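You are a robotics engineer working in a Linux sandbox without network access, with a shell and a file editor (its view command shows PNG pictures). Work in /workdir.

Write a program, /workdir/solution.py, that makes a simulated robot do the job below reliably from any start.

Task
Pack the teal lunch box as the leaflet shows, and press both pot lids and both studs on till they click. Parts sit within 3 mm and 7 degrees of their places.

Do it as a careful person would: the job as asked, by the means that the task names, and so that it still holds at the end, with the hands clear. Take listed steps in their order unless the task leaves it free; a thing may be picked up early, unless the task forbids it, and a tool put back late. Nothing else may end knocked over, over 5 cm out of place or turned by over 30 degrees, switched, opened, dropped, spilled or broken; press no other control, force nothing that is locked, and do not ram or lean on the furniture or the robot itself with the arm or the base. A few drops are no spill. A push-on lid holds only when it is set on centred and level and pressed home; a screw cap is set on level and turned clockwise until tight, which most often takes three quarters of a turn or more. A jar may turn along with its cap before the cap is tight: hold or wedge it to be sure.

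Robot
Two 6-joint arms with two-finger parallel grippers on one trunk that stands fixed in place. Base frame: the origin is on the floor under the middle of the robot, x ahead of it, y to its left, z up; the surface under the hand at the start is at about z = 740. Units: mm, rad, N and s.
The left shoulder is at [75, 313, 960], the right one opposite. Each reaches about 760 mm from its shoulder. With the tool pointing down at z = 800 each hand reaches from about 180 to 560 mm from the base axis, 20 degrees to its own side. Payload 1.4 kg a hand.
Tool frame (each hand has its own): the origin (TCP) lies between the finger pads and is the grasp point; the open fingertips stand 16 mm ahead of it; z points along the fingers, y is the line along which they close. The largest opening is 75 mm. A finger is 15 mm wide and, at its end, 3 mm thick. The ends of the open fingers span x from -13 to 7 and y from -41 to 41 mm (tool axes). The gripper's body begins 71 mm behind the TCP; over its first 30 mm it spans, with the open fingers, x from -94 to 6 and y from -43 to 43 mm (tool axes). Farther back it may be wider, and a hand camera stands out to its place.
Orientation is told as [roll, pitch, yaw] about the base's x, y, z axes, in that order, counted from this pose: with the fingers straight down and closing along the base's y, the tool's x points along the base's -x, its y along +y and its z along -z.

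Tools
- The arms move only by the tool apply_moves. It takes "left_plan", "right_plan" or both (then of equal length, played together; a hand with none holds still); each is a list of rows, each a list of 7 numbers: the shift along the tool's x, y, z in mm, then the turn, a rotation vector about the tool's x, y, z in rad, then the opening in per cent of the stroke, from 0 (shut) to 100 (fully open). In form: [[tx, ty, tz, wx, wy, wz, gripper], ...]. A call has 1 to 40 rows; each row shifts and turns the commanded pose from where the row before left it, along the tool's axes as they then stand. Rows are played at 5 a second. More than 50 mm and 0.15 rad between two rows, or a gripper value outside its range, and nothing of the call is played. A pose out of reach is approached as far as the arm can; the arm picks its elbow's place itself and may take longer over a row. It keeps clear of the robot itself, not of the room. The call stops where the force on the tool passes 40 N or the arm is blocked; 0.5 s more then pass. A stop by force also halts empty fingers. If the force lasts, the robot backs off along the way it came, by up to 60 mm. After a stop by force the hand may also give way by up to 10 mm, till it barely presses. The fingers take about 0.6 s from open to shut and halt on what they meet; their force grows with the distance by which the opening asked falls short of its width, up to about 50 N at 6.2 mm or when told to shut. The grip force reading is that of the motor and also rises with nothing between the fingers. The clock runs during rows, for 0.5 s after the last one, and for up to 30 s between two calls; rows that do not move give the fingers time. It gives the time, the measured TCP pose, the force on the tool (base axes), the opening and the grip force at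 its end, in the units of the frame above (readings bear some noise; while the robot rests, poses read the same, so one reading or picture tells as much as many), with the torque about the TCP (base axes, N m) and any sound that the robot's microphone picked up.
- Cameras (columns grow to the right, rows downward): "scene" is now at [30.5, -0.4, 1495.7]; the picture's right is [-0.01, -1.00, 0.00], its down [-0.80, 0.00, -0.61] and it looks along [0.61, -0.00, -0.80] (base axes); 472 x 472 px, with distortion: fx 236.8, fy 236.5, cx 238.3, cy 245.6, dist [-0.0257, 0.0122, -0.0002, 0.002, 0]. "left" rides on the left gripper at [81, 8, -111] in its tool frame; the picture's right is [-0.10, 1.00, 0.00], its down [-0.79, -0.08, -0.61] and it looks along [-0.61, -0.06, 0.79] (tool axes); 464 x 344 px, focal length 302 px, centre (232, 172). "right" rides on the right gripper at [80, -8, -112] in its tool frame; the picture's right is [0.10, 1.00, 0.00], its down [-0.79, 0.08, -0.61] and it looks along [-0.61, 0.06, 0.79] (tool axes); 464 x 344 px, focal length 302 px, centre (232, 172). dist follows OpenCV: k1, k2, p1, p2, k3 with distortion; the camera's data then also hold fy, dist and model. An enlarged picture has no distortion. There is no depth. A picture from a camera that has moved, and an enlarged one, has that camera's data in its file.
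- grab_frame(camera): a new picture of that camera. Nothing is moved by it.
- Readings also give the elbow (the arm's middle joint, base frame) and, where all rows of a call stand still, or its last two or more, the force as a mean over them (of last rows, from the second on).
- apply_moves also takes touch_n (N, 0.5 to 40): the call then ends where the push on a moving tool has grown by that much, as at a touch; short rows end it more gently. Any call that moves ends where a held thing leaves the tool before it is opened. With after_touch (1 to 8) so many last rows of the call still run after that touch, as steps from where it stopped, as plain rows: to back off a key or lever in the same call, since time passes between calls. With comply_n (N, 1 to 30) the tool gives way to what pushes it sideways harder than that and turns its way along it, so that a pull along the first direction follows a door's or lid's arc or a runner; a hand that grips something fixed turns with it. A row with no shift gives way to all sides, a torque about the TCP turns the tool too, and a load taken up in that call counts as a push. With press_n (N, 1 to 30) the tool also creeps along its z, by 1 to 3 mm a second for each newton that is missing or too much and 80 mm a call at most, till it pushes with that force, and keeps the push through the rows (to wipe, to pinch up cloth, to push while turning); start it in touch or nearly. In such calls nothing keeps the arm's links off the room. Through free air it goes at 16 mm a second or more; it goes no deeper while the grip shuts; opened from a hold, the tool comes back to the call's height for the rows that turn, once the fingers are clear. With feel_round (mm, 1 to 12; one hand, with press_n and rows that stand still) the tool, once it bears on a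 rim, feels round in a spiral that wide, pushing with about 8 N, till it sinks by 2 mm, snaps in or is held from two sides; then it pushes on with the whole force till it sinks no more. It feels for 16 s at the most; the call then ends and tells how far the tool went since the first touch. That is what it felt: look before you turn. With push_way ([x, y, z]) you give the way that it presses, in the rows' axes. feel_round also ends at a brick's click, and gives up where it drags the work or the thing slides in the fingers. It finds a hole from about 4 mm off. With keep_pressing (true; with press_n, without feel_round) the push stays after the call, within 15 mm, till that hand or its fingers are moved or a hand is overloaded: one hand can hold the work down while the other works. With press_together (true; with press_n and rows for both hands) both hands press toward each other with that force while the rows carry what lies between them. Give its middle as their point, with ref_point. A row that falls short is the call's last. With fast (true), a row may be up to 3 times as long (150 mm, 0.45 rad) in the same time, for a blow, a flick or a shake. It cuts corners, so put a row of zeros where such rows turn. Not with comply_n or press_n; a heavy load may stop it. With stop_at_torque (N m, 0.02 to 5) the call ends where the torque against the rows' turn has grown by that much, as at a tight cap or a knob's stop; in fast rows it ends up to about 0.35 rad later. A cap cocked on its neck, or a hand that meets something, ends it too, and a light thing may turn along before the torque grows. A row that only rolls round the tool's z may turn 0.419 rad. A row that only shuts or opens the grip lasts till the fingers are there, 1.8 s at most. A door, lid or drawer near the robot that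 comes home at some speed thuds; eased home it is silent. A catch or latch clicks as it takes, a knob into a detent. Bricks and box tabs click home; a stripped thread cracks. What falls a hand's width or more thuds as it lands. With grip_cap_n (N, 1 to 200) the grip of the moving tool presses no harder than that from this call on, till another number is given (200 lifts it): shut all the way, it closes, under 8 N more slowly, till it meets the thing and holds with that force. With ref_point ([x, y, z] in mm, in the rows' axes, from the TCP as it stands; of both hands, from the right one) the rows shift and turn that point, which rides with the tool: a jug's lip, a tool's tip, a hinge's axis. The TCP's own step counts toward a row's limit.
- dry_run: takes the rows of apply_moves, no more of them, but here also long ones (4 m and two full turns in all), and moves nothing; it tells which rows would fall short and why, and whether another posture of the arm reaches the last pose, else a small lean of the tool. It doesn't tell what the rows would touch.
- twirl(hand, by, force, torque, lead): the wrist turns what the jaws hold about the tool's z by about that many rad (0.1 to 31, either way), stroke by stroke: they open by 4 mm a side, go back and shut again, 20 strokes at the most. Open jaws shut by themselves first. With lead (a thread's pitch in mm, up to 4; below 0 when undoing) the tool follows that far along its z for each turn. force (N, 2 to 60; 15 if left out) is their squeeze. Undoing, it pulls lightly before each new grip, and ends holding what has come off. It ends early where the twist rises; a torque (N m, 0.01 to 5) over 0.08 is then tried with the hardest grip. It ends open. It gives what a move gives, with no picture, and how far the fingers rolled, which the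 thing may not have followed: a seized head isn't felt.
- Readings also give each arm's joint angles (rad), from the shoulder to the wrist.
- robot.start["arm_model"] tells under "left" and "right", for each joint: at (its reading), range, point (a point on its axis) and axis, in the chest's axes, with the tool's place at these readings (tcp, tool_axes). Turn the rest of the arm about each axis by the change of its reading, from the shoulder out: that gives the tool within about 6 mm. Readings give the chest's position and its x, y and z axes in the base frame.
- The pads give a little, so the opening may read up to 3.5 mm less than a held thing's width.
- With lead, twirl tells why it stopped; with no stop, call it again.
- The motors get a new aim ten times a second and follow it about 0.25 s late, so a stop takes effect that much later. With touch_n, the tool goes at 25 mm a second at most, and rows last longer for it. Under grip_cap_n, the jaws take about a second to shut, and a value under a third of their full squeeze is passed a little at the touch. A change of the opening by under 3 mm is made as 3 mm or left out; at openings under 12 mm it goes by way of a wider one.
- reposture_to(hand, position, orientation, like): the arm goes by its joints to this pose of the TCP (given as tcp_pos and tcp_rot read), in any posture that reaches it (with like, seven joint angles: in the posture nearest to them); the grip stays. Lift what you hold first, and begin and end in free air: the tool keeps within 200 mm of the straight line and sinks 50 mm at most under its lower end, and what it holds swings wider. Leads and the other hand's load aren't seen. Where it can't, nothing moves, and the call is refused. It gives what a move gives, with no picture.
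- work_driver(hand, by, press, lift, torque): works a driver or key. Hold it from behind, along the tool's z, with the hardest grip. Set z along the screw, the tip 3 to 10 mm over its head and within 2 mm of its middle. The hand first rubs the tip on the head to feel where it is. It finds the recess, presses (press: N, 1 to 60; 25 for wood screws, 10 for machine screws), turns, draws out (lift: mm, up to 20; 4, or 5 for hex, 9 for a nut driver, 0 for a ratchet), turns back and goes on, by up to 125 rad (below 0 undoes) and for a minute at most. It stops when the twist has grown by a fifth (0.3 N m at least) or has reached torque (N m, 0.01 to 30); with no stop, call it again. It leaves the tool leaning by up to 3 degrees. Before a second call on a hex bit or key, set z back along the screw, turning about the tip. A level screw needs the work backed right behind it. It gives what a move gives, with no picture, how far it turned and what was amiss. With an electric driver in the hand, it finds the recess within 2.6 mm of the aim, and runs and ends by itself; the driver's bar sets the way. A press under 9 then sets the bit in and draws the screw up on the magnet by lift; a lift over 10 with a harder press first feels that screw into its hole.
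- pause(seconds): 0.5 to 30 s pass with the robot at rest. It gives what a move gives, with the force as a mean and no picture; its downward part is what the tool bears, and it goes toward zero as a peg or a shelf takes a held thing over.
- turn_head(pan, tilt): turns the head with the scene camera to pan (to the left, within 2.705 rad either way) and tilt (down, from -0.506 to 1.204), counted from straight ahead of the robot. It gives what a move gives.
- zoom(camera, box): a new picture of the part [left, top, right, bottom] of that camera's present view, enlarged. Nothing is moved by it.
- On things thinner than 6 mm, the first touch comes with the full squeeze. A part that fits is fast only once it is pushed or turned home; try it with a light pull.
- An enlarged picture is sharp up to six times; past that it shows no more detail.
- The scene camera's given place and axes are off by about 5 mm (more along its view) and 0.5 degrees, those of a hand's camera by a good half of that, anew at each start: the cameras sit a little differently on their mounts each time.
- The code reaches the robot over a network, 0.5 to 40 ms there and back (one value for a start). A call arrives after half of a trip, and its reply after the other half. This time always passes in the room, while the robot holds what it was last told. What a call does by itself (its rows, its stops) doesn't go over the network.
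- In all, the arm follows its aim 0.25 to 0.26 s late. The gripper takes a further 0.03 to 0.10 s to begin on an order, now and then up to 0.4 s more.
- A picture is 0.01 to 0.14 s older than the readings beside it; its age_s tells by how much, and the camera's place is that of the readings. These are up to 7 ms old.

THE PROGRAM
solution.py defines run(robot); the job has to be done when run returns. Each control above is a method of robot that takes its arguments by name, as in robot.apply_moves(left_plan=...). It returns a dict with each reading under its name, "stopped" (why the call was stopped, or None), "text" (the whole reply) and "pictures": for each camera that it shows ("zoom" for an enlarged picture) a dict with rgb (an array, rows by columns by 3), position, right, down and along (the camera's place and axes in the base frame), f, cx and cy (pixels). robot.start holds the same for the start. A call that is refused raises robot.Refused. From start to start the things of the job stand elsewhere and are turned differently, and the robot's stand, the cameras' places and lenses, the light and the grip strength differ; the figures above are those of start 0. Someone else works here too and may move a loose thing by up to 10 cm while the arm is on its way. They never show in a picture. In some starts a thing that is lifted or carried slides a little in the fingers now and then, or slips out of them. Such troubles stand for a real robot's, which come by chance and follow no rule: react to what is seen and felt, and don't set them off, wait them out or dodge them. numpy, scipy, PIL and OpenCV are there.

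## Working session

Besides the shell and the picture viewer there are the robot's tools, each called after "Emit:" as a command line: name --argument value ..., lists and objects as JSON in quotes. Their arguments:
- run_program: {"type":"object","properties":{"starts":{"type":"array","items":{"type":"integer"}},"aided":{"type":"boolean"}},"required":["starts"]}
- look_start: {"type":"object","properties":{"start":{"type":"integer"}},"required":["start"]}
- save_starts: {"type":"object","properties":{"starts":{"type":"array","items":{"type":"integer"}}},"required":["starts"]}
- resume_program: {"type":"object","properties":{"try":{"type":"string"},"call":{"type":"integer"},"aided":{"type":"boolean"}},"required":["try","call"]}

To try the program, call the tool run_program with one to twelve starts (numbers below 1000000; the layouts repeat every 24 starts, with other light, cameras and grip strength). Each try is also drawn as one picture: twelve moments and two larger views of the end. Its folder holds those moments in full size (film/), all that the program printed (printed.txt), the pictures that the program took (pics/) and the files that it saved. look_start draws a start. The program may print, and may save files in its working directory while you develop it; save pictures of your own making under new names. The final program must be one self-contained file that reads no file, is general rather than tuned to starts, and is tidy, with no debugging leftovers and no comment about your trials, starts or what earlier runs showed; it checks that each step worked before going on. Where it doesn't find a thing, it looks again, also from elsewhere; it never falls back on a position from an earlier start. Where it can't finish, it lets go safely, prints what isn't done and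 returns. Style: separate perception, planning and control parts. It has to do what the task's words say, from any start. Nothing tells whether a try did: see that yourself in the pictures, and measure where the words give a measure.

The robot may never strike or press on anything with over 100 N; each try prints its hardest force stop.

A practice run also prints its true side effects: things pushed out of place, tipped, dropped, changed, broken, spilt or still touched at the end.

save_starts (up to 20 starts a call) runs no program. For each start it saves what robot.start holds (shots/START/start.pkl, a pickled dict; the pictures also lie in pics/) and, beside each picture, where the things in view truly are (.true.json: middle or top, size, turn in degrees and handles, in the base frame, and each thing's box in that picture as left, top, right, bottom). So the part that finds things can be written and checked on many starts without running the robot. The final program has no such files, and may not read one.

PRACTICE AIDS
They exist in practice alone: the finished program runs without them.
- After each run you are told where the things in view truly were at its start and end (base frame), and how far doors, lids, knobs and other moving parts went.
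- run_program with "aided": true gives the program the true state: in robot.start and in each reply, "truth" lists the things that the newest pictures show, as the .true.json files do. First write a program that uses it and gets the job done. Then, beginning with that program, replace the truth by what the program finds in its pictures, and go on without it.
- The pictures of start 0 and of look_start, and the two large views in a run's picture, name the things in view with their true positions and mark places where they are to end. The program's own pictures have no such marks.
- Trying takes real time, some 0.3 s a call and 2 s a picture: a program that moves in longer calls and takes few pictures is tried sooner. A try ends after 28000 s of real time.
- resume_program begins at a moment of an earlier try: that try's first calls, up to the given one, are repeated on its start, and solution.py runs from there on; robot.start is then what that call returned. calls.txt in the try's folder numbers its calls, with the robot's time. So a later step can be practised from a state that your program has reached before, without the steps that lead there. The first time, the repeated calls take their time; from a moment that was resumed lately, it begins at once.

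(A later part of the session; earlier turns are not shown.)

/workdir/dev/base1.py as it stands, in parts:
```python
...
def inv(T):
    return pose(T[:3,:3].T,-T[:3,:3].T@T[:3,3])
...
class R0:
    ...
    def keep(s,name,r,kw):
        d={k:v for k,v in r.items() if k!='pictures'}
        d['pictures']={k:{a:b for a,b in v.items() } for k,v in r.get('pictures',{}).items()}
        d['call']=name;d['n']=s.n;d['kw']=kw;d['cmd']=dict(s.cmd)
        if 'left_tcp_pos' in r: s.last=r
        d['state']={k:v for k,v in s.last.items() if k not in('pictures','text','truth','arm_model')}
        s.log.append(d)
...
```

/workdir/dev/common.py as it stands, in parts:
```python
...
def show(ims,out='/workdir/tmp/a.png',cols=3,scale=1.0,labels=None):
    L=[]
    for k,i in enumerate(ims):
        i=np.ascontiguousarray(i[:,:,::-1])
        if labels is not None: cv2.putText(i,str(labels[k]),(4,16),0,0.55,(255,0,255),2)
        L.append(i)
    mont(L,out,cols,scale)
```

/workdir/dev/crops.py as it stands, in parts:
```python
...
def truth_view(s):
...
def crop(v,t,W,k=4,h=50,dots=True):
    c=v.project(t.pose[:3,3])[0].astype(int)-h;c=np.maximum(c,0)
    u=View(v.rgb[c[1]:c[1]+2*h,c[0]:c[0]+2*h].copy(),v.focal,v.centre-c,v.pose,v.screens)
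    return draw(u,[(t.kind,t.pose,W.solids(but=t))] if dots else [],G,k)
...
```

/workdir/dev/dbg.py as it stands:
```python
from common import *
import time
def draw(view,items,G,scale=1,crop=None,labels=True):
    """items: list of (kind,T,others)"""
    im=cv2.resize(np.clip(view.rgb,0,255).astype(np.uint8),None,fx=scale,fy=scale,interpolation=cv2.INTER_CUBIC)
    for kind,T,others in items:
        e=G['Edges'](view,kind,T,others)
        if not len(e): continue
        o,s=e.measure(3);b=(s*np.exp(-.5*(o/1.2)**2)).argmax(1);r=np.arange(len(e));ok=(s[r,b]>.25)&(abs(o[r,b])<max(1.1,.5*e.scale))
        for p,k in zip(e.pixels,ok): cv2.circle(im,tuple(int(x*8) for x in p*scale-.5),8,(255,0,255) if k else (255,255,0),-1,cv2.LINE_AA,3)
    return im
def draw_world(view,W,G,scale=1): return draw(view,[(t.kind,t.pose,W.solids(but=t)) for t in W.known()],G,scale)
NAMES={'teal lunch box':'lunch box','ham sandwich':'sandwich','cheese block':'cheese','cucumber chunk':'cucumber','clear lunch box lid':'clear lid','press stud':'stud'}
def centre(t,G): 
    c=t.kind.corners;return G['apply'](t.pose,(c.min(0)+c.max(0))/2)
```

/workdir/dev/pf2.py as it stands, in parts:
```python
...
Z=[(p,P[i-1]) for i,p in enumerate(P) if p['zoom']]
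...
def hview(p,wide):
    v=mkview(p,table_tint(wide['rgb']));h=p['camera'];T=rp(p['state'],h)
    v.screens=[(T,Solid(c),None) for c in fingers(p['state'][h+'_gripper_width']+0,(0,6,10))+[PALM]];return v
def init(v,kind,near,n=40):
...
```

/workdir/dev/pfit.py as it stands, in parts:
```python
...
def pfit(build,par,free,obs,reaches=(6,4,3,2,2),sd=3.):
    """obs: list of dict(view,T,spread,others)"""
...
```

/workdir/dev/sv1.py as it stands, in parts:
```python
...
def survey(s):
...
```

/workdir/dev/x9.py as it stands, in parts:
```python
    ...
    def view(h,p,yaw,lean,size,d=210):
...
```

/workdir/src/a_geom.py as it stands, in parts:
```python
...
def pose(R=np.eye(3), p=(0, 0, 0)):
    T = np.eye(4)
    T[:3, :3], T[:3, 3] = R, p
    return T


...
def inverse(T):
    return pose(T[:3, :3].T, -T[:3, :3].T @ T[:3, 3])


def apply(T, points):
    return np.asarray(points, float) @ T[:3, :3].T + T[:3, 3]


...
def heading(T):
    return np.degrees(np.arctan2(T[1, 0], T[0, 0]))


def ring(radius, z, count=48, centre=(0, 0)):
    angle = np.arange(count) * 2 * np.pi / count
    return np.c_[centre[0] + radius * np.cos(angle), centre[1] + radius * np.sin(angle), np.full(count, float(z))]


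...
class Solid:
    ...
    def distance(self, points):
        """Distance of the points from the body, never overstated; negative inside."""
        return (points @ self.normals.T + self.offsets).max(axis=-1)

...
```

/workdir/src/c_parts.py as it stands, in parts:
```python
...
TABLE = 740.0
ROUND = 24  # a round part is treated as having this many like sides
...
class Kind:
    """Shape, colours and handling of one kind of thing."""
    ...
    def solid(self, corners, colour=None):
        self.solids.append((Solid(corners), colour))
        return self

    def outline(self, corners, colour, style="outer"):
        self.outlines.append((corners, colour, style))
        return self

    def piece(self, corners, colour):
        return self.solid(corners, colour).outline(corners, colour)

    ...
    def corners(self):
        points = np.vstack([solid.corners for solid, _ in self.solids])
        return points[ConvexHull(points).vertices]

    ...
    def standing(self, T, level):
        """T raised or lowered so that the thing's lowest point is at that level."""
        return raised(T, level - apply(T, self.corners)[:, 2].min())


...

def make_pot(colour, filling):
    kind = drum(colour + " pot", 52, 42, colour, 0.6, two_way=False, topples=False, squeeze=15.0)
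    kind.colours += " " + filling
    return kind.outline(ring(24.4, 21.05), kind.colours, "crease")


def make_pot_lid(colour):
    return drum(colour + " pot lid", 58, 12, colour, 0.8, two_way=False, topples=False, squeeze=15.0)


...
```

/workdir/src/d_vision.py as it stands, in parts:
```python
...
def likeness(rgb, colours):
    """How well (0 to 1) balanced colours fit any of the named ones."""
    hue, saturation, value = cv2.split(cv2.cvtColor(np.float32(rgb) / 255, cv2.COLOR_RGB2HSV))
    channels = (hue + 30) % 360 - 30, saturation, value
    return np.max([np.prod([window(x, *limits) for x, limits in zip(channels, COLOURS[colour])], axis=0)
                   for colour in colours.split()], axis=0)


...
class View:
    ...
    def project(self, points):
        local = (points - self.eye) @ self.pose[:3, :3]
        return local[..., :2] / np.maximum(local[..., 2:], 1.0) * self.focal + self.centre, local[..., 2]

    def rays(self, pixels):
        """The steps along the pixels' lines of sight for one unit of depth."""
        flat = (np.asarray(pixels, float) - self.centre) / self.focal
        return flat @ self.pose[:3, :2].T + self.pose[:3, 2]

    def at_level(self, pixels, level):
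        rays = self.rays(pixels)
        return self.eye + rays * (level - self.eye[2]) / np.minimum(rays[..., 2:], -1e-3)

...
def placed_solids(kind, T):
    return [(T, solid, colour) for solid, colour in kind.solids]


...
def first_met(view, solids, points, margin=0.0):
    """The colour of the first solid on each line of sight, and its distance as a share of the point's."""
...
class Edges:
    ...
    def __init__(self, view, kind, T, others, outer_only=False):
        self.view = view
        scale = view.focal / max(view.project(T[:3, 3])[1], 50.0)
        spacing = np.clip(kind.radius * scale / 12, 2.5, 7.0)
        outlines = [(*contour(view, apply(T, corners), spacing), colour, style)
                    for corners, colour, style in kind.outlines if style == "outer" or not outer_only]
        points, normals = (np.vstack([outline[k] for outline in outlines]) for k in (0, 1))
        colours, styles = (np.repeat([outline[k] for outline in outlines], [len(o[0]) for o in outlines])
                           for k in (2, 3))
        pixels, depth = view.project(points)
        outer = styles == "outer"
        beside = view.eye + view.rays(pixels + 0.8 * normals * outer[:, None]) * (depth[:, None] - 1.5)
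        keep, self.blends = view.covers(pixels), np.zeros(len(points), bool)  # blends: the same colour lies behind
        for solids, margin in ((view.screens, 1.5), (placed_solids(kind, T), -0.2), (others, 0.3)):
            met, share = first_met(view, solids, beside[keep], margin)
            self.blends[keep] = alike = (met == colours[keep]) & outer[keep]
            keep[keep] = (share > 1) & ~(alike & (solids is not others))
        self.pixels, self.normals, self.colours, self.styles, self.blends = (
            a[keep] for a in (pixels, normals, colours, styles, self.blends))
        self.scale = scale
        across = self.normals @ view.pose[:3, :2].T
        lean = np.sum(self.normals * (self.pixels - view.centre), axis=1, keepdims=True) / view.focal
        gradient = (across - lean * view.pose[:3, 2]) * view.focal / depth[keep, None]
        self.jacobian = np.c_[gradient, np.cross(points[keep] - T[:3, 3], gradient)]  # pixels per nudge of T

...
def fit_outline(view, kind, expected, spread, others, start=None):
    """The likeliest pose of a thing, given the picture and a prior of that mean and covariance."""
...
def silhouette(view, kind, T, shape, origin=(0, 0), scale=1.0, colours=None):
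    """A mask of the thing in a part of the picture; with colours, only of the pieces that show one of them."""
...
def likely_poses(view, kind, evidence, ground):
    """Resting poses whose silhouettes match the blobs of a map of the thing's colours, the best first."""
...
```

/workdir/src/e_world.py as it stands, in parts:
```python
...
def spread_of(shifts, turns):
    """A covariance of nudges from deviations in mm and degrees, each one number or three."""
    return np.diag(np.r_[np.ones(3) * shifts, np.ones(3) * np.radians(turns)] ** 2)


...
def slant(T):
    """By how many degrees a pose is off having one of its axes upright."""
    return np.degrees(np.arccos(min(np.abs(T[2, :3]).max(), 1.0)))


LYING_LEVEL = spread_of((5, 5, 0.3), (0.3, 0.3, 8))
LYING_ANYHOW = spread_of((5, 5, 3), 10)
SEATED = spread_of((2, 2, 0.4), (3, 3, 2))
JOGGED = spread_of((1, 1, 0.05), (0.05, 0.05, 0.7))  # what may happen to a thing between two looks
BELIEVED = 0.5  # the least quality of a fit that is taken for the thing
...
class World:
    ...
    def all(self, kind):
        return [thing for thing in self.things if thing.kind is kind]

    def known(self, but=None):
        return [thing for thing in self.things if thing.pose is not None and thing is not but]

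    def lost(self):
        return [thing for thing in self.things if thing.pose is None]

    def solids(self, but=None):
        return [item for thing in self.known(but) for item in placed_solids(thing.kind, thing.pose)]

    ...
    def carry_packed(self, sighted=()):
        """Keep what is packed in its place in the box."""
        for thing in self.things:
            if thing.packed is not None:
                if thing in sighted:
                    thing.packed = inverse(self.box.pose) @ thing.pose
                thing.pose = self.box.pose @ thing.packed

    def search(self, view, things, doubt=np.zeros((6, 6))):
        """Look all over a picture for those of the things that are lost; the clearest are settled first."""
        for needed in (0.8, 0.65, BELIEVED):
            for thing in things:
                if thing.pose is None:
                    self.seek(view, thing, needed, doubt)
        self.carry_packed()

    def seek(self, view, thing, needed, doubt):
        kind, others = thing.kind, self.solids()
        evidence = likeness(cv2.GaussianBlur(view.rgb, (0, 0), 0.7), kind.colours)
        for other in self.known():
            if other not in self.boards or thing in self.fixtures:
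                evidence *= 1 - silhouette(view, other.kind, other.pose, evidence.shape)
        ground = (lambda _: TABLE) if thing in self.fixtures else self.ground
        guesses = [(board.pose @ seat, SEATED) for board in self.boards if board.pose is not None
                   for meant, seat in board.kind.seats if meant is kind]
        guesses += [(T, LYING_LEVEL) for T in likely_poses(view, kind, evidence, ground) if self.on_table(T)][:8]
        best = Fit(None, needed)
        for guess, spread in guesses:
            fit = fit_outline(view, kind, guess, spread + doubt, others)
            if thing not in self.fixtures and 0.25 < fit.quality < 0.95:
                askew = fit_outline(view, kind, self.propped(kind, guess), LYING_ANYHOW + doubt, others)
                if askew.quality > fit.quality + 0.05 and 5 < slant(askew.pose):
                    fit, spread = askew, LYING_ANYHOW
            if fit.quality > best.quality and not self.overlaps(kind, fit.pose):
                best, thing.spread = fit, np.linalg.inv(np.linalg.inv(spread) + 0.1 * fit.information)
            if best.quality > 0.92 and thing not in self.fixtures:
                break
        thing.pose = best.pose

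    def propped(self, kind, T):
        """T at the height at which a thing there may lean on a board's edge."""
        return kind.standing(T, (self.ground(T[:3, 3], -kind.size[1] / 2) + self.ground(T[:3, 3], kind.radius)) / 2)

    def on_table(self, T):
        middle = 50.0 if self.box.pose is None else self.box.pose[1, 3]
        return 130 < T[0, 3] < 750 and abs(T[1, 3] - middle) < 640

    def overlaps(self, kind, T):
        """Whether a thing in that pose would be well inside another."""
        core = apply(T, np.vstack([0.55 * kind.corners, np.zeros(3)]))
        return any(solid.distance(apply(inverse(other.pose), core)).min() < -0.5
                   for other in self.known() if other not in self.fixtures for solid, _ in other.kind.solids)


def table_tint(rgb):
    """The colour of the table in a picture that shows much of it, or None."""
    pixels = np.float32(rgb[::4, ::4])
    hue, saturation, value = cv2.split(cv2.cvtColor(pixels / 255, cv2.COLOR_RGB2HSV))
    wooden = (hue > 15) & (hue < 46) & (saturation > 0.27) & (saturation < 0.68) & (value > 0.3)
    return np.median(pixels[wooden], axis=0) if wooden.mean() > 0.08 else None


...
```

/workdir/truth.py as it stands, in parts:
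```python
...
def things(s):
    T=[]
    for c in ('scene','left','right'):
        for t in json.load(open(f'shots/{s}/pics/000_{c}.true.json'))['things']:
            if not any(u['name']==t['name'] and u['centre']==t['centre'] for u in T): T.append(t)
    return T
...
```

View /workdir/tmp/a.png

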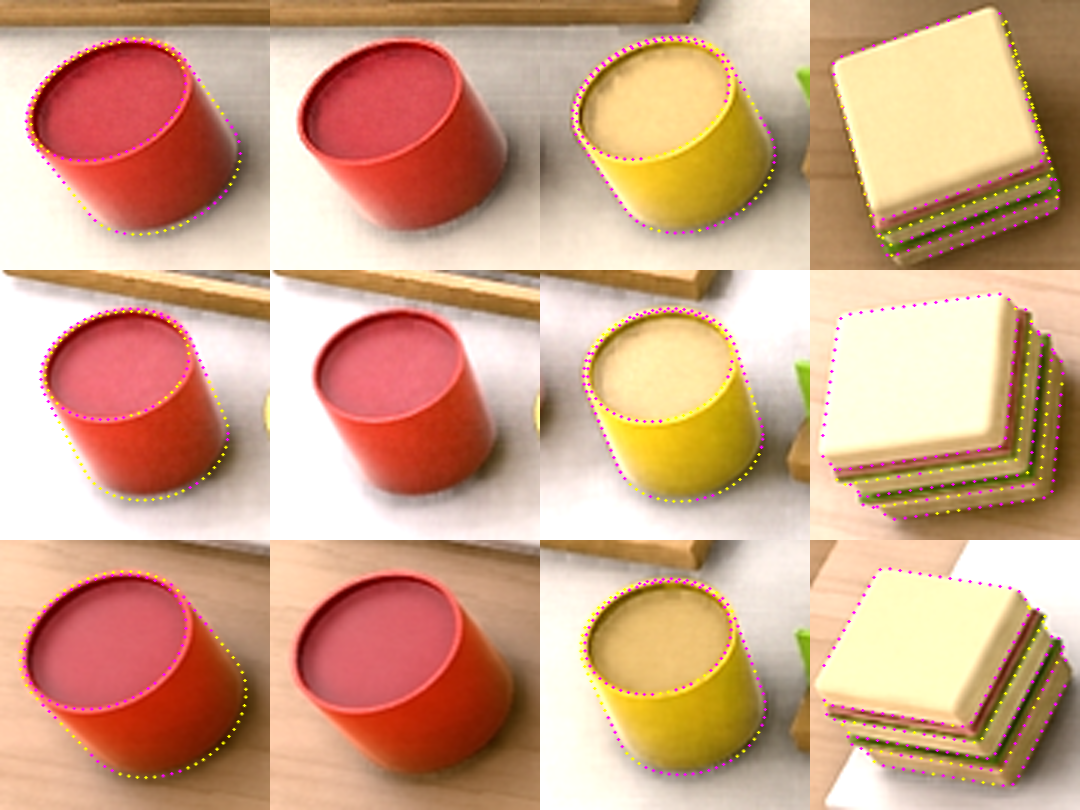

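```bash
cd /workdir/dev; export OMP_NUM_THREADS=1 OPENBLAS_NUM_THREADS=1; cat > pf3.py <<'E'
from crops import *
from pf2 import hview,Z,init
M=[truth_view(s) for s in (0,1,2,4,5,7,10,11)];ims=[]
for kind,zi,c in((RED_POT,4,[542,475,771]),(YELLOW_POT,5,[542,393,771])):
    col=kind.colours
    def b(rt,rb,ri,e):
        k=Kind('p',(52,52,42),col,sides=24).piece(np.vstack([ring(rt,21),ring(rb,-21+e),ring(rb-e,-21)]),col.split()[0])
        return k.outline(ring(ri,21.05),col,'crease')
    obs=[dict(view=v,T=W.all(kind)[0].pose,spread=spread_of((1,1,.3),.1),others=W.solids(but=W.all(kind)[0])) for v,W in M if W.all(kind)[0].pose is not None]
    p=pfit(b,dict(rt=26,rb=24.5,ri=24.4,e=.5),['rt','rb','ri'],obs,(3,3,2,2,2))
    o=[init(hview(*Z[zi]),kind,c,6)]
    p=pfit(b,dict(rt=26,rb=24.5,ri=24.4,e=.5),['rb','ri','e'],o,(4,3,3,2,2,2));ims+=[draw(o[0]['view'],[(b(**p),o[0]['T'],[])],G,2)[::-1,::-1][100:640,200:760]]
show(ims,cols=2)
E
python3 pf3.py
```

```text
med 0.41 {'rt': '25.34±0.05', 'rb': '23.67±0.06', 'ri': '23.61±0.05'}
red pot 0.87 2.5; med 0.09 {'rb': '24.63±0.14', 'ri': '24.30±0.09', 'e': '0.98±0.20'}
med 0.41 {'rt': '25.96±0.05', 'rb': '23.58±0.06', 'ri': '24.23±0.04'}
yellow pot 0.83 2.1; med 0.07 {'rb': '24.67±0.15', 'ri': '24.25±0.09', 'e': '1.09±0.19'}
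```

View /workdir/tmp/a.png

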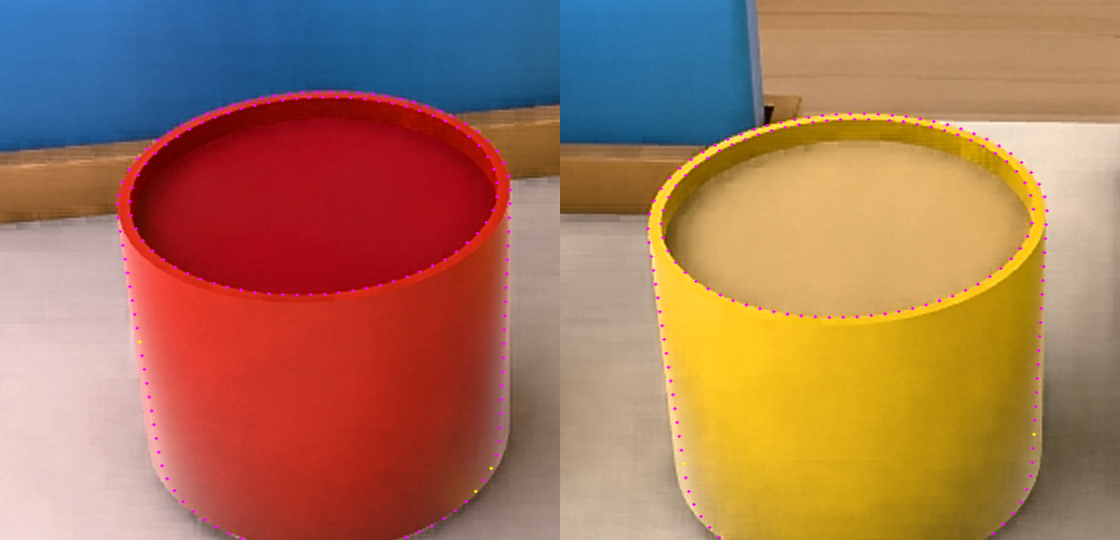

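```bash
cd /workdir; python3 - <<'E'
s=open('src/c_parts.py').read()
a=s.index('def make_pot(');b=s.index('def make_pot_lid')
s=s[:a]+'''def make_pot(colour, filling):
    kind = Kind(colour + " pot", (52, 52, 42), f"{colour} {filling}", ROUND, two_way=False, topples=False, squeeze=15.0)
    kind.piece(np.vstack([ring(26, 21), ring(24.7, -20), ring(23.7, -21)]), colour)
    return kind.outline(ring(24.3, 21.05), kind.colours, "crease")


'''+s[b:]
open('src/c_parts.py','w').write(s)

s=open('src/e_world.py').read()
a=s.index('    def search(');b=s.index('    def propped(')
s=s[:a]+'''    def search(self, view, things, doubt=np.zeros((6, 6))):
        """Look all over a picture for those of the things that are lost; the clearest are settled first."""
        pixels = np.mgrid[:view.rgb.shape[1]:8, :view.rgb.shape[0]:8].T
        region = np.float32(self.on_table(view.at_level(pixels, TABLE + 15), 40))
        region, guesses = cv2.resize(region, view.rgb.shape[1::-1]), {}
        for needed in (0.8, 0.65, BELIEVED):
            for thing in things:
                if thing.pose is None:
                    if thing.kind not in guesses:
                        guesses[thing.kind] = self.guesses(view, thing, region)
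                    self.seek(view, thing, guesses[thing.kind], needed, doubt)
        self.carry_packed()

    def guesses(self, view, thing, region):
        """Poses worth trying for a lost thing, each with its spread."""
        evidence = region * likeness(cv2.GaussianBlur(view.rgb, (0, 0), 0.7), thing.kind.colours)
        for other in self.known():
            if other not in self.fixtures or thing in self.fixtures:
                evidence *= 1 - silhouette(view, other.kind, other.pose, evidence.shape)
        ground = (lambda _: TABLE) if thing in self.fixtures else self.ground
        found = [T for T in likely_poses(view, thing.kind, evidence, ground) if self.on_table(T[:3, 3])]
        return [(board.pose @ seat, SEATED) for board in self.boards if board.pose is not None
                for meant, seat in board.kind.seats if meant is thing.kind] + [
            (T, LYING_LEVEL) for T in found[:4 + 5 * len(self.all(thing.kind))]]

    def seek(self, view, thing, guesses, needed, doubt):
        kind, others, best = thing.kind, self.solids(), Fit(None, needed)
        for guess, spread in guesses:
            if self.overlaps(kind, guess):
                continue
            fit = fit_outline(view, kind, guess, spread + doubt, others)
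            if thing not in self.fixtures and spread is LYING_LEVEL and 0.2 < fit.quality < 0.95:
                askew = fit_outline(view, kind, self.propped(kind, guess), LYING_ANYHOW + doubt, others)
                if askew.quality > fit.quality + 0.05 and slant(askew.pose) > 5:
                    fit, spread = askew, LYING_ANYHOW
            if fit.quality > best.quality and not self.overlaps(kind, fit.pose):
                best, thing.spread = fit, np.linalg.inv(np.linalg.inv(spread) + 0.1 * fit.information)
            if best.quality > 0.92 and thing not in self.fixtures:
                break
        thing.pose = best.pose

'''+s[b:]
a=s.index('    def on_table(');b=s.index('    def overlaps(')
s=s[:a]+'''    def on_table(self, points, margin=0.0):
        middle, half = (50.0, 680.0) if self.box.pose is None else (self.box.pose[1, 3], 600.0)
        return (np.abs(points[..., 0] - 440) < 310 + margin) & (np.abs(points[..., 1] - middle) < half + margin)

'''+s[b:]
open('src/e_world.py','w').write(s)
E
cd dev; export OMP_NUM_THREADS=1 OPENBLAS_NUM_THREADS=1; (python3 sv1.py 0 1 2 3 4 5 > ../tmp/o1.txt &  python3 sv1.py 6 7 8 9 10 11 > ../tmp/o2.txt; wait); cat ../tmp/o1.txt ../tmp/o2.txt | sed 's/lunch //;s/yellow/y/g;s/ board/B/g'
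```

```text
== 0 7.9 s cam [-0.   -0.   -0.39  0.11 -0.07 -0.  ] LOST []
box q0.87 [-1,0,0] T0/0; foodB q0.90 @[527,426,751] T0 y-90; lidB q0.97 @[528,-203,745] T0 y90; clear lid q0.87 [-2,-1,0] T0/0; ice pack q0.92 [-3,-1,0] T1/0; divider q0.91 [-3,-2,0] T5/3; divider q0.75 [-12,-1,3] T87/3; divider q0.83 [-5,-3,0] T3/3; red pot q0.67 [-4,-2,0] T1/0; y pot q0.87 [-3,-1,0] T0/0; red pot lid q0.92 [-2,-1,0] T0/0; y pot lid q0.96 [-2,-1,0] T0/0; flapjack q0.84 [-2,-1,0] T0/0; cucumber q0.92 [-3,-1,0] T0/0; sandwich q0.69 [0,2,-4] T12/12; sandwich q0.61 [-2,-1,0] T0/0; cheese q0.74 [-3,-1,0] T0/0; stud q0.88 [-1,0,0] T0/0; stud q0.90 @[317,-348,750] T0 y1
== 1 7.7 s cam [-0.   -0.    8.82  0.22 -0.19 -0.  ] LOST []
box q0.83 [3,-5,0] T0/0; foodB q0.84 @[540,314,751] T0 y-91; lidB q0.97 @[530,-308,745] T0 y90; clear lid q0.90 [0,-6,0] T0/0; ice pack q0.95 [4,-5,0] T0/0; divider q0.89 [1,-6,0] T4/3; divider q0.79 [-7,-5,5] T90/3; divider q0.84 [-1,-6,0] T2/3; red pot q0.62 [2,-7,0] T0/0; y pot q0.77 [2,-5,0] T1/0; red pot lid q0.92 [0,-5,0] T0/0; y pot lid q0.95 [2,-4,0] T0/0; flapjack q0.82 [3,-4,0] T0/0; cucumber q0.92 [2,-4,0] T0/0; sandwich q0.68 [3,-4,0] T0/0; sandwich q0.66 [3,-3,0] T0/0; cheese q0.95 [3,-5,0] T0/0; stud q0.89 @[301,-313,750] T0 y0; stud q0.87 [-1,-4,0] T0/0
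== 2 10.2 s cam [-0.   -0.    1.65  0.31 -0.28 -0.  ] LOST []
box q0.78 [9,5,0] T0/0; foodB q0.79 @[488,482,751] T0 y-89; lidB q0.94 @[497,-148,745] T1 y87; clear lid q0.88 [10,4,0] T0/0; ice pack q0.93 [7,8,0] T0/0; divider q0.89 [7,6,-1] T3/3; divider q0.81 [7,6,-4] T8/0; divider q0.80 [-10,5,6] T70/3; red pot q0.58 [6,6,0] T1/0; y pot q0.60 [5,4,0] T0/0; red pot lid q0.90 [9,4,0] T0/0; y pot lid q0.89 [10,4,-1] T11/16; flapjack q0.83 [6,4,0] T0/0; cucumber q0.81 [4,6,0] T0/0; sandwich q0.65 [5,7,0] T0/0; sandwich q0.53 [5,3,0] T0/0; cheese q0.94 [7,3,0] T0/0; stud q0.93 @[221,-128,750] T0 y-1; stud q0.88 [10,6,0] T0/0
== 3 8.1 s cam [-0.    0.    1.61 -0.3  -0.1   0.  ] LOST []
box q0.88 [-5,0,0] T0/0; foodB q0.78 @[476,277,751] T0 y-90; lidB q0.86 @[474,-355,745] T0 y91; clear lid q0.90 [-9,0,0] T0/0; ice pack q0.92 [-4,0,0] T0/0; divider q0.92 [-5,-1,0] T3/3; divider q0.82 [-3,0,0] T0/3; divider q0.77 [-12,1,6] T90/3; red pot q0.83 [1,5,-7] T10/11; y pot q0.80 [-3,0,-2] T13/0; red pot lid q0.94 [-8,1,0] T0/0; y pot lid q0.94 [-9,0,0] T0/0; flapjack q0.86 [-5,0,0] T0/0; cucumber q0.86 [-4,0,0] T0/0; sandwich q0.72 [-4,-1,0] T0/0; sandwich q0.58 [-4,1,-1] T13/13; cheese q0.94 [-4,1,0] T0/0; stud q0.92 @[384,-481,760] T0 y0; stud q0.90 [-7,1,0] T0/0
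== 4 8.0 s cam [-0.   -0.   -0.66  0.01 -0.52 -0.  ] LOST []
box q0.85 [3,0,0] T0/0; foodB q0.88 @[533,427,751] T0 y-90; lidB q0.90 @[533,-203,745] T1 y90; clear lid q0.90 [0,0,0] T0/0; ice pack q0.94 [2,0,0] T0/0; divider q0.92 [3,0,0] T3/3; divider q0.74 [-6,0,5] T90/3; divider q0.88 [1,-1,0] T2/3; red pot q0.64 [3,-1,0] T0/0; y pot q0.82 [2,0,0] T1/0; red pot lid q0.90 [0,0,0] T0/0; y pot lid q0.90 [0,1,0] T0/0; flapjack q0.86 [3,0,0] T0/0; cucumber q0.93 [2,1,0] T0/0; sandwich q0.79 [4,2,0] T0/0; sandwich q0.73 [2,1,0] T0/0; cheese q0.95 [4,0,0] T90/90; stud q0.90 [-1,0,0] T0/0; stud q0.88 @[401,-336,751] T90 y-88
== 5 8.8 s cam [ 0.    0.   -7.11 -0.28  0.15  0.  ] LOST []
box q0.85 [-1,-4,0] T0/0; foodB q0.72 @[531,323,751] T0 y-91; lidB q0.97 @[525,-307,745] T0 y90; clear lid q0.88 [-5,-5,0] T0/0; ice pack q0.82 [-14,-17,19] T10/86; divider q0.91 [1,-5,0] T2/3; divider q0.81 [2,-4,0] T0/3; divider q0.60 [-1,-6,0] T1/3; red pot q0.68 [2,-4,0] T1/0; y pot q0.88 [1,-4,0] T0/0; red pot lid q0.93 [-4,-4,0] T0/0; y pot lid q0.94 [-3,-3,0] T0/0; flapjack q0.82 [0,-4,0] T0/0; cucumber q0.80 [1,-5,1] T19/19; sandwich q0.75 [1,-2,-1] T12/11; sandwich q0.73 [3,-2,0] T0/0; cheese q0.96 [0,-2,0] T0/0; stud q0.89 @[358,-471,750] T0 y3; stud q0.90 [-5,-2,0] T0/0
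== 6 9.2 s cam [-0.   -0.    3.38  0.26 -0.05 -0.  ] LOST []
box q0.82 [7,-1,0] T0/0; foodB q0.90 @[487,375,751] T0 y-90; lidB q0.98 @[484,-255,745] T0 y90; clear lid q0.90 [4,-2,0] T0/0; ice pack q0.95 [7,-3,0] T0/0; divider q0.88 [6,-3,0] T4/3; divider q0.87 [8,-1,0] T0/3; divider q0.74 [-1,-2,6] T90/3; red pot q0.63 [6,-3,0] T0/0; y pot q0.65 [6,-3,0] T0/0; red pot lid q0.92 [4,-1,0] T0/0; y pot lid q0.84 [4,0,0] T0/0; flapjack q0.83 [6,-1,0] T0/0; cucumber q0.85 [7,-2,0] T0/0; sandwich q0.65 [7,-1,0] T0/0; sandwich q0.60 [8,-1,0] T1/0; cheese q0.94 [7,0,0] T0/0; stud q0.92 [4,-1,0] T0/0; stud q0.89 @[428,-433,750] T0 y0
== 7 8.6 s cam [-0.   -0.    1.67  0.1  -0.08 -0.  ] LOST []
box q0.86 [0,5,0] T0/0; foodB q0.79 @[528,431,751] T0 y-90; lidB q0.97 @[528,-198,745] T0 y90; clear lid q0.88 [-2,5,0] T0/0; ice pack q0.95 [-2,5,0] T0/0; divider q0.92 [-2,4,0] T3/3; divider q0.76 [-10,4,6] T90/3; divider q0.83 [-3,4,0] T2/3; red pot q0.58 [-1,5,0] T0/0; y pot q0.75 [-2,3,0] T0/0; red pot lid q0.92 [-2,5,0] T0/0; y pot lid q0.92 [-2,5,0] T0/0; flapjack q0.86 [-2,5,0] T0/0; cucumber q0.89 [-2,4,0] T0/0; sandwich q0.77 [-1,5,0] T0/0; sandwich q0.57 [-1,5,0] T0/0; cheese q0.94 [-2,5,0] T0/0; stud q0.86 [-3,5,0] T0/0; stud q0.87 @[375,-272,750] T0 y-1
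== 8 9.1 s cam [ 0.   -0.    5.8   0.1   0.03 -0.  ] LOST ['sandwich']
box q0.79 [10,-1,0] T0/0; foodB q0.85 @[490,375,751] T0 y-90; lidB q0.94 @[488,-255,745] T1 y89; clear lid q0.90 [6,-3,0] T0/0; ice pack q0.93 [11,-1,0] T1/0; divider q0.91 [9,-3,-1] T8/3; divider q0.82 [10,-2,0] T3/3; divider q0.74 [3,-2,6] T90/3; red pot q0.78 [10,-2,0] T14/0; y pot q0.70 [9,-3,0] T0/0; red pot lid q0.91 [6,-2,0] T0/0; y pot lid q0.94 [6,-2,0] T0/0; flapjack q0.86 [9,-2,0] T0/0; cucumber q0.82 [10,-3,0] T0/0; sandwich q0.68 [10,-1,0] T0/0; cheese q0.92 [9,-1,0] T0/0; stud q0.92 @[245,-160,750] T0 y-4; stud q0.85 [6,-2,0] T0/180
== 9 6.9 s cam [-0.    0.    2.33 -0.19 -0.31  0.  ] LOST ['sandwich']
box q0.77 [5,4,0] T0/0; foodB q0.69 @[547,278,751] T1 y-87; lidB q0.94 @[536,-350,745] T0 y90; clear lid q0.89 [3,3,0] T0/0; ice pack q0.95 [3,6,1] T90/90; divider q0.92 [4,5,-2] T0/3; divider q0.85 [21,13,-24] T90/3; divider q0.84 [5,5,-1] T1/3; red pot q0.76 [2,5,0] T1/0; y pot q0.74 [2,3,0] T0/0; red pot lid q0.94 [2,3,0] T0/0; y pot lid q0.93 [2,4,0] T0/0; flapjack q0.81 [3,4,0] T0/0; cucumber q0.80 [1,5,0] T0/0; sandwich q0.68 [4,6,0] T0/0; cheese q0.95 [2,5,0] T0/0; stud q0.91 [2,3,0] T0/0; stud q0.87 [3,3,0] T0/0
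== 10 8.5 s cam [-0.   -0.    3.59  0.03 -0.23 -0.  ] LOST []
box q0.84 [3,0,0] T0/0; foodB q0.81 @[545,327,751] T0 y-92; lidB q0.96 @[531,-303,745] T0 y90; clear lid q0.90 [1,0,0] T0/0; ice pack q0.94 [3,0,0] T0/0; divider q0.84 [2,-1,0] T3/3; divider q0.69 [-8,0,5] T90/3; divider q0.86 [0,-1,0] T2/3; red pot q0.75 [3,1,0] T1/0; y pot q0.71 [2,-2,0] T0/0; red pot lid q0.92 [1,0,0] T0/0; y pot lid q0.95 [1,0,0] T0/0; flapjack q0.84 [2,0,0] T0/0; cucumber q0.80 [2,0,0] T0/0; sandwich q0.62 [3,0,0] T0/0; sandwich q0.62 [3,1,-1] T14/14; cheese q0.96 [2,0,0] T0/0; stud q0.93 @[459,-265,760] T0 y-9; stud q0.91 [2,0,0] T0/0
== 11 8.0 s cam [ 0.   -0.   -3.65 -0.1  -0.04  0.  ] LOST []
box q0.83 [8,0,0] T0/0; foodB q0.67 @[540,-304,751] T0 y-90; lidB q0.86 @[540,-304,745] T0 y90; clear lid q0.88 [7,-1,0] T0/0; ice pack q0.89 [22,8,-12] T11/0; divider q0.90 [21,4,-11] T7/3; divider q0.72 [-14,5,-13] T6/3; divider q0.54 [8,4,-5] T90/3; red pot q0.77 [14,3,-10] T0/0; y pot q0.79 [15,4,-10] T0/0; red pot lid q0.93 [7,0,0] T0/0; y pot lid q0.93 [7,0,0] T0/0; flapjack q0.78 [13,2,-10] T0/0; cucumber q0.82 [14,5,-10] T0/0; sandwich q0.75 [8,0,0] T0/0; sandwich q0.53 [8,1,-3] T13/13; cheese q0.92 [7,-1,2] T85/0; stud q0.88 [7,0,0] T0/0; stud q0.88 @[371,-210,750] T0 y1
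```

```bash
cd /workdir; python3 - <<'E'
s=open('src/d_vision.py').read()
s=s.replace('''        self.pixels, self.normals, self.colours, self.styles''','''        if len({colour for _, colour in kind.solids}) > 1:  # a piece of which a mere sliver shows has no clear edge
            met, _ = first_met(view, placed_solids(kind, T), view.eye + view.rays(pixels - 3 * normals)[keep])
            keep[keep] = met == colours[keep]
        self.pixels, self.normals, self.colours, self.styles''')
open('src/d_vision.py','w').write(s)
s=open('src/e_world.py').read()
a=s.index('    def seek(');b=s.index('    def on_table(')
s=s[:a]+'''    def seek(self, view, thing, guesses, needed, doubt):
        kind, others, best = thing.kind, self.solids(), needed
        for guess, spread in guesses:
            if self.overlaps(kind, guess, spread is SEATED):
                continue
            fit = fit_outline(view, kind, guess, spread + doubt, others)
            score = fit.quality + 0.25 * (spread is SEATED and fit.quality > BELIEVED)
            steps = [self.ground(guess[:3, 3], way * kind.radius) for way in (-1, 1)]
            if thing not in self.fixtures and spread is LYING_LEVEL and 0.15 < fit.quality < 0.95:
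                askew = fit_outline(view, kind, kind.standing(guess, np.mean(steps)), LYING_ANYHOW + doubt, others)
                handicap = 0.05 if steps[0] < steps[1] and slant(askew.pose) > 5 else 0.2
                if askew.quality - handicap > score:
                    fit, spread, score = askew, LYING_ANYHOW, askew.quality - 0.05
            if score > best and not self.overlaps(kind, fit.pose, spread is SEATED):
                best, thing.pose = score, fit.pose
                thing.spread = np.linalg.inv(np.linalg.inv(spread) + 0.1 * fit.information)
            if best > 0.92 and thing not in self.fixtures:
                break

'''+s[b:]
a=s.index('    def overlaps(');b=s.index('def table_tint')
s=s[:a]+'''    def overlaps(self, kind, T, seated):
        """Whether a thing in that pose would be well inside another."""
        middle = kind.corners.mean(axis=0)
        core = apply(T, middle + np.vstack([0.55 * (kind.corners - middle), np.zeros(3)]))
        return any(solid.distance(apply(inverse(other.pose), core)).min() < -0.5 for other in self.known()
                   if not (seated and other in self.boards) for solid, _ in other.kind.solids)


'''+s[b:]
open('src/e_world.py','w').write(s)
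s=open('dev/sv1.py').read()
a=s.index("    o=[]")
s=s[:a]+'''    o=[];ref=centre(W.box,G)-T[0]['centre']
    for t in W.known():
        f=fit_outline(view,t.kind,t.pose,t.spread+JOGGED,W.solids(but=t));c=centre(t,G)-ref
        C=[u for u in T if NAMES.get(u['name'],u['name'])==t.kind.name];u=min(C,key=lambda u:np.linalg.norm(u['centre']-c)) if C else None
        tilt=np.degrees(np.arccos(min(1,t.pose[2,2] if not t.kind.two_way else abs(t.pose[2,2]))))
        if u and np.linalg.norm(c-u['centre'])<60:
            if f.quality<.66 or np.linalg.norm(c-u['centre'])>6 or abs(tilt-u['tilt'])>4: o.append(f"{t} q{f.quality:.2f} {(c-u['centre']).round().astype(int).tolist()} T{tilt:.0f}/{u['tilt']}".replace(', ',','))
        elif f.quality<.8: o.append(f"{t} q{f.quality:.2f} @{c.round().astype(int).tolist()} T{tilt:.0f} y{heading(t.pose):.0f}".replace(', ',','))
    print('   '+'; '.join(o));c=view.project(W.box.pose[:3,3])[0].astype(int);ims.append(draw_world(view,W,G)[max(0,c[1]-230):c[1]+250,max(0,c[0]-680):c[0]+100])
  show(ims[:4],cols=2)
'''
open('dev/sv1.py','w').write(s)
E
cd dev; export OMP_NUM_THREADS=1 OPENBLAS_NUM_THREADS=1; (python3 sv1.py 0 1 2 3 4 6 > ../tmp/o1.txt &  sleep 8; python3 sv1.py 9 11 5 8 7 10 > ../tmp/o2.txt; wait); cat ../tmp/o1.txt ../tmp/o2.txt
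```

```text
== 0 7.0 s cam [-0.   -0.   -0.44  0.11 -0.07 -0.  ] LOST []
   divider q0.65 [-4,-3,0] T2/3; divider q0.57 [-2,-3,0] T1/3
== 1 7.3 s cam [-0.   -0.    8.79  0.22 -0.19 -0.  ] LOST []
   divider q0.63 [-3,-1,0] T2/3; divider q0.65 [-2,-1,0] T0/3; red pot q0.61 [-1,-2,0] T0/0
== 2 9.4 s cam [-0.   -0.    1.74  0.31 -0.28 -0.  ] LOST ['yellow pot lid']
   food board q0.78 @[478,477,751] T0 y-89; red pot q0.56 [-3,1,0] T1/0; yellow pot q0.61 [-4,-1,0] T0/0; sandwich q0.61 [-4,-2,0] T0/0
== 3 7.7 s cam [-0.    0.    1.86 -0.3  -0.09  0.  ] LOST []
   food board q0.78 @[481,277,751] T0 y-90; divider q0.58 [-1,-1,0] T1/3; red pot q0.83 [6,5,-7] T10/11
== 4 7.7 s cam [-0.   -0.   -0.64  0.02 -0.52 -0.  ] LOST []
   divider q0.63 [-2,-2,0] T1/3
== 6 8.0 s cam [-0.   -0.    3.42  0.26 -0.04 -0.  ] LOST []
   red pot q0.62 [-1,-2,0] T0/0; yellow pot q0.65 [-1,-2,0] T0/0; sandwich q0.58 [1,-3,0] T0/0
== 9 6.5 s cam [-0.    0.    2.57 -0.19 -0.3   0.  ] LOST []
   divider q0.63 [0,1,-1] T0/3; sandwich q0.63 [2,4,-9] T8/12
== 11 7.1 s cam [ 0.   -0.   -2.45 -0.01  0.05 -0.  ] LOST []
   food board q0.77 @[529,327,751] T0 y-90; divider q0.59 [-2,-1,0] T1/3; divider q0.60 [-2,-2,0] T1/3; sandwich q0.65 [-1,1,-1] T13/13
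== 5 8.0 s cam [ 0.    0.   -7.1  -0.27  0.14  0.  ] LOST []
   food board q0.78 @[532,327,751] T0 y-91; divider q0.62 [0,-1,0] T1/3; divider q0.60 [-1,-2,0] T1/3; sandwich q0.54 [3,4,-3] T9/11
== 8 7.8 s cam [ 0.   -0.    5.87  0.1   0.03 -0.  ] LOST ['sandwich']
   red pot q0.76 [0,0,0] T14/0
== 7 7.9 s cam [-0.   -0.    1.53  0.1  -0.09 -0.  ] LOST ['sandwich']
   divider q0.65 [-3,-2,0] T2/3; red pot q0.58 [-1,0,0] T0/0
== 10 6.9 s cam [-0.   -0.    3.54  0.03 -0.24 -0.  ] LOST ['sandwich']
   divider q0.76 [-12,0,5] T90/3
```

View /workdir/tmp/a.png

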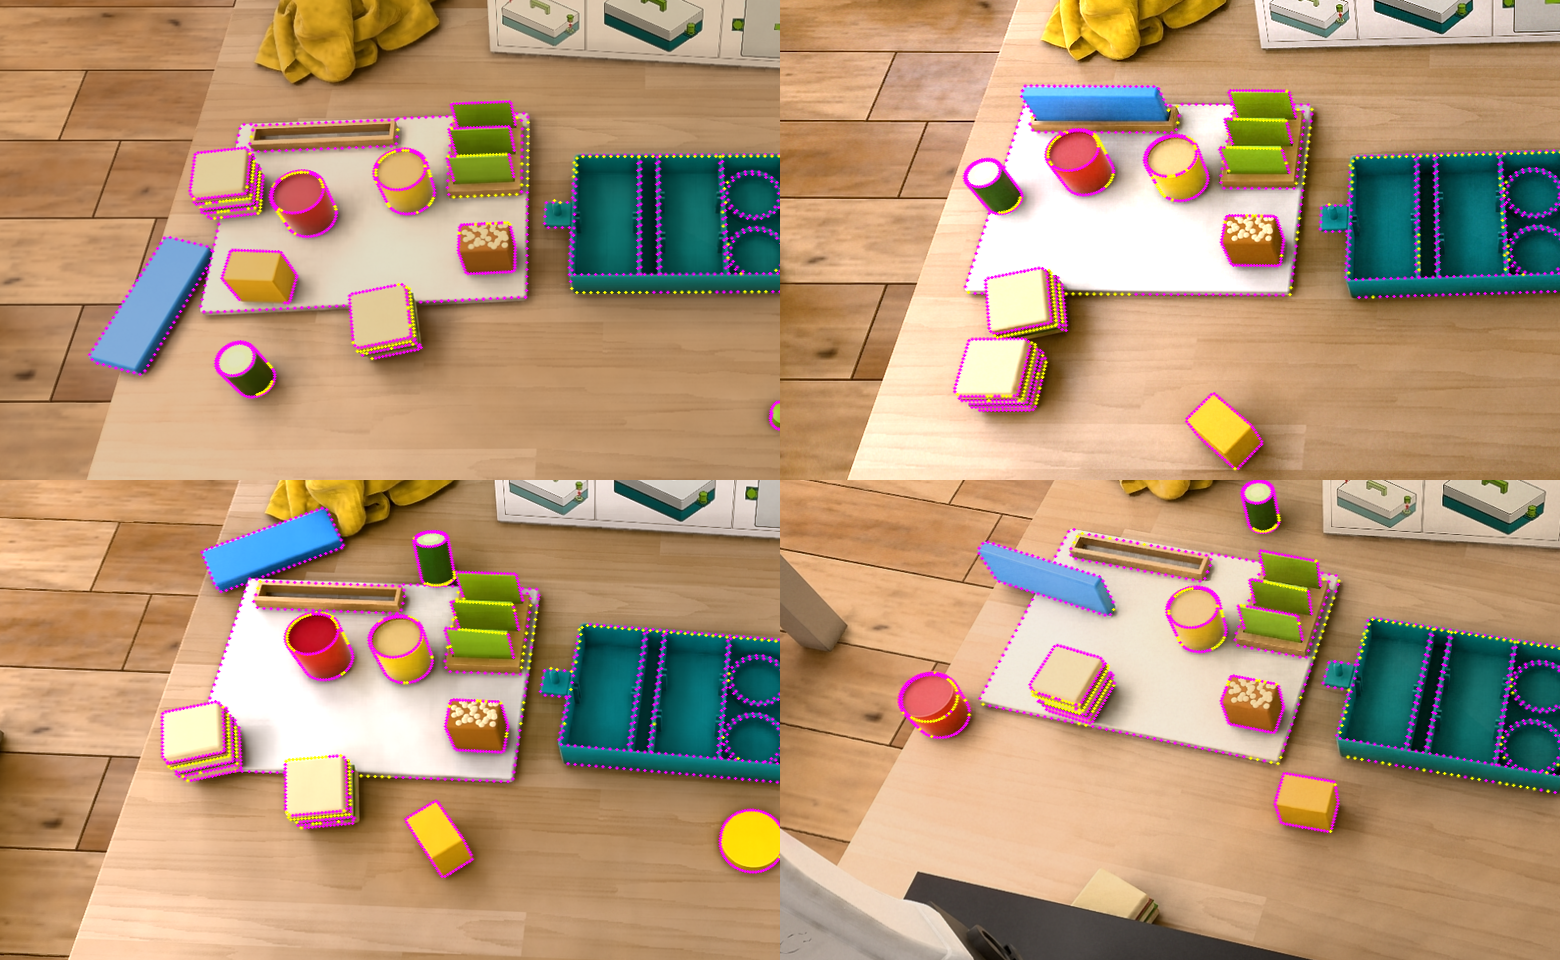

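```bash
cd /workdir; python3 - <<'E'
s=open('src/e_world.py').read()
s=s.replace("self.overlaps(kind, guess, spread is SEATED)","self.overlaps(kind, guess, True)")
a=s.index('    def overlaps(');b=s.index('def table_tint')
s=s[:a]+'''    def overlaps(self, kind, T, but_boards):
        """Whether a thing in that pose would be well inside another."""
        middle = kind.corners.mean(axis=0)
        core = apply(T, middle + np.vstack([share * (kind.corners - middle) for share in (0, 0.4, 0.75)]))
        return any(solid.distance(apply(inverse(other.pose), core)).min() < -1.0 for other in self.known()
                   if not (but_boards and other in self.boards) for solid, _ in other.kind.solids)


'''+s[b:]
open('src/e_world.py','w').write(s)
E
cd dev; export OMP_NUM_THREADS=1 OPENBLAS_NUM_THREADS=1; python3 - <<'E'
from sv1 import *
from crops import crop
ims=[]
for s in(7,10):
    view,m,W=survey(s);t=W.lost()[0];reg=np.ones(view.rgb.shape[:2],np.float32)
    T=pickle.load(open(f'/workdir/runs/008_start{s}/things.pkl','rb'));U=[u['centre'] for u in T if 'sandw' in u['name']]
    for g,sp in W.guesses(view,t,reg)[:14]:
        f=fit_outline(view,t.kind,g,sp,W.solids());d=min(np.linalg.norm(g[:3,3]-u) for u in U)
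        if d<30: print(s,g[:3,3],round(heading(g)),round(g[2,2],1),round(f.quality,2),f.count);t.pose=f.pose;ims.append(crop(view,t,W,2,55));t.pose=None
    c=view.project(np.array(U))[0].astype(int)
    for x,y in c: ims.append(cv2.resize(np.uint8(np.dstack([likeness(view.rgb[y-55:y+55,x-55:x+55],k)*255 for k in('ham','green','bread')])),None,fx=2,fy=2))
show(ims,cols=6)
E
```

```text
7 [307.64 154.15 763.  ] 70 1.0 0.4 96
7 [306.25 153.47 766.5 ] 160 0.0 0.26 146
7 [307.76 153.26 763.  ] 80 1.0 0.34 85
7 [304.93 153.42 766.5 ] 160 0.0 0.27 146
7 [317.12 150.4  766.5 ] 70 0.0 0.15 148
7 [317.23 151.24 766.5 ] 70 0.0 0.15 148
7 [310.75 158.61 763.  ] 10 1.0 0.35 86
7 [306.44 160.16 763.  ] 50 1.0 0.32 93
```

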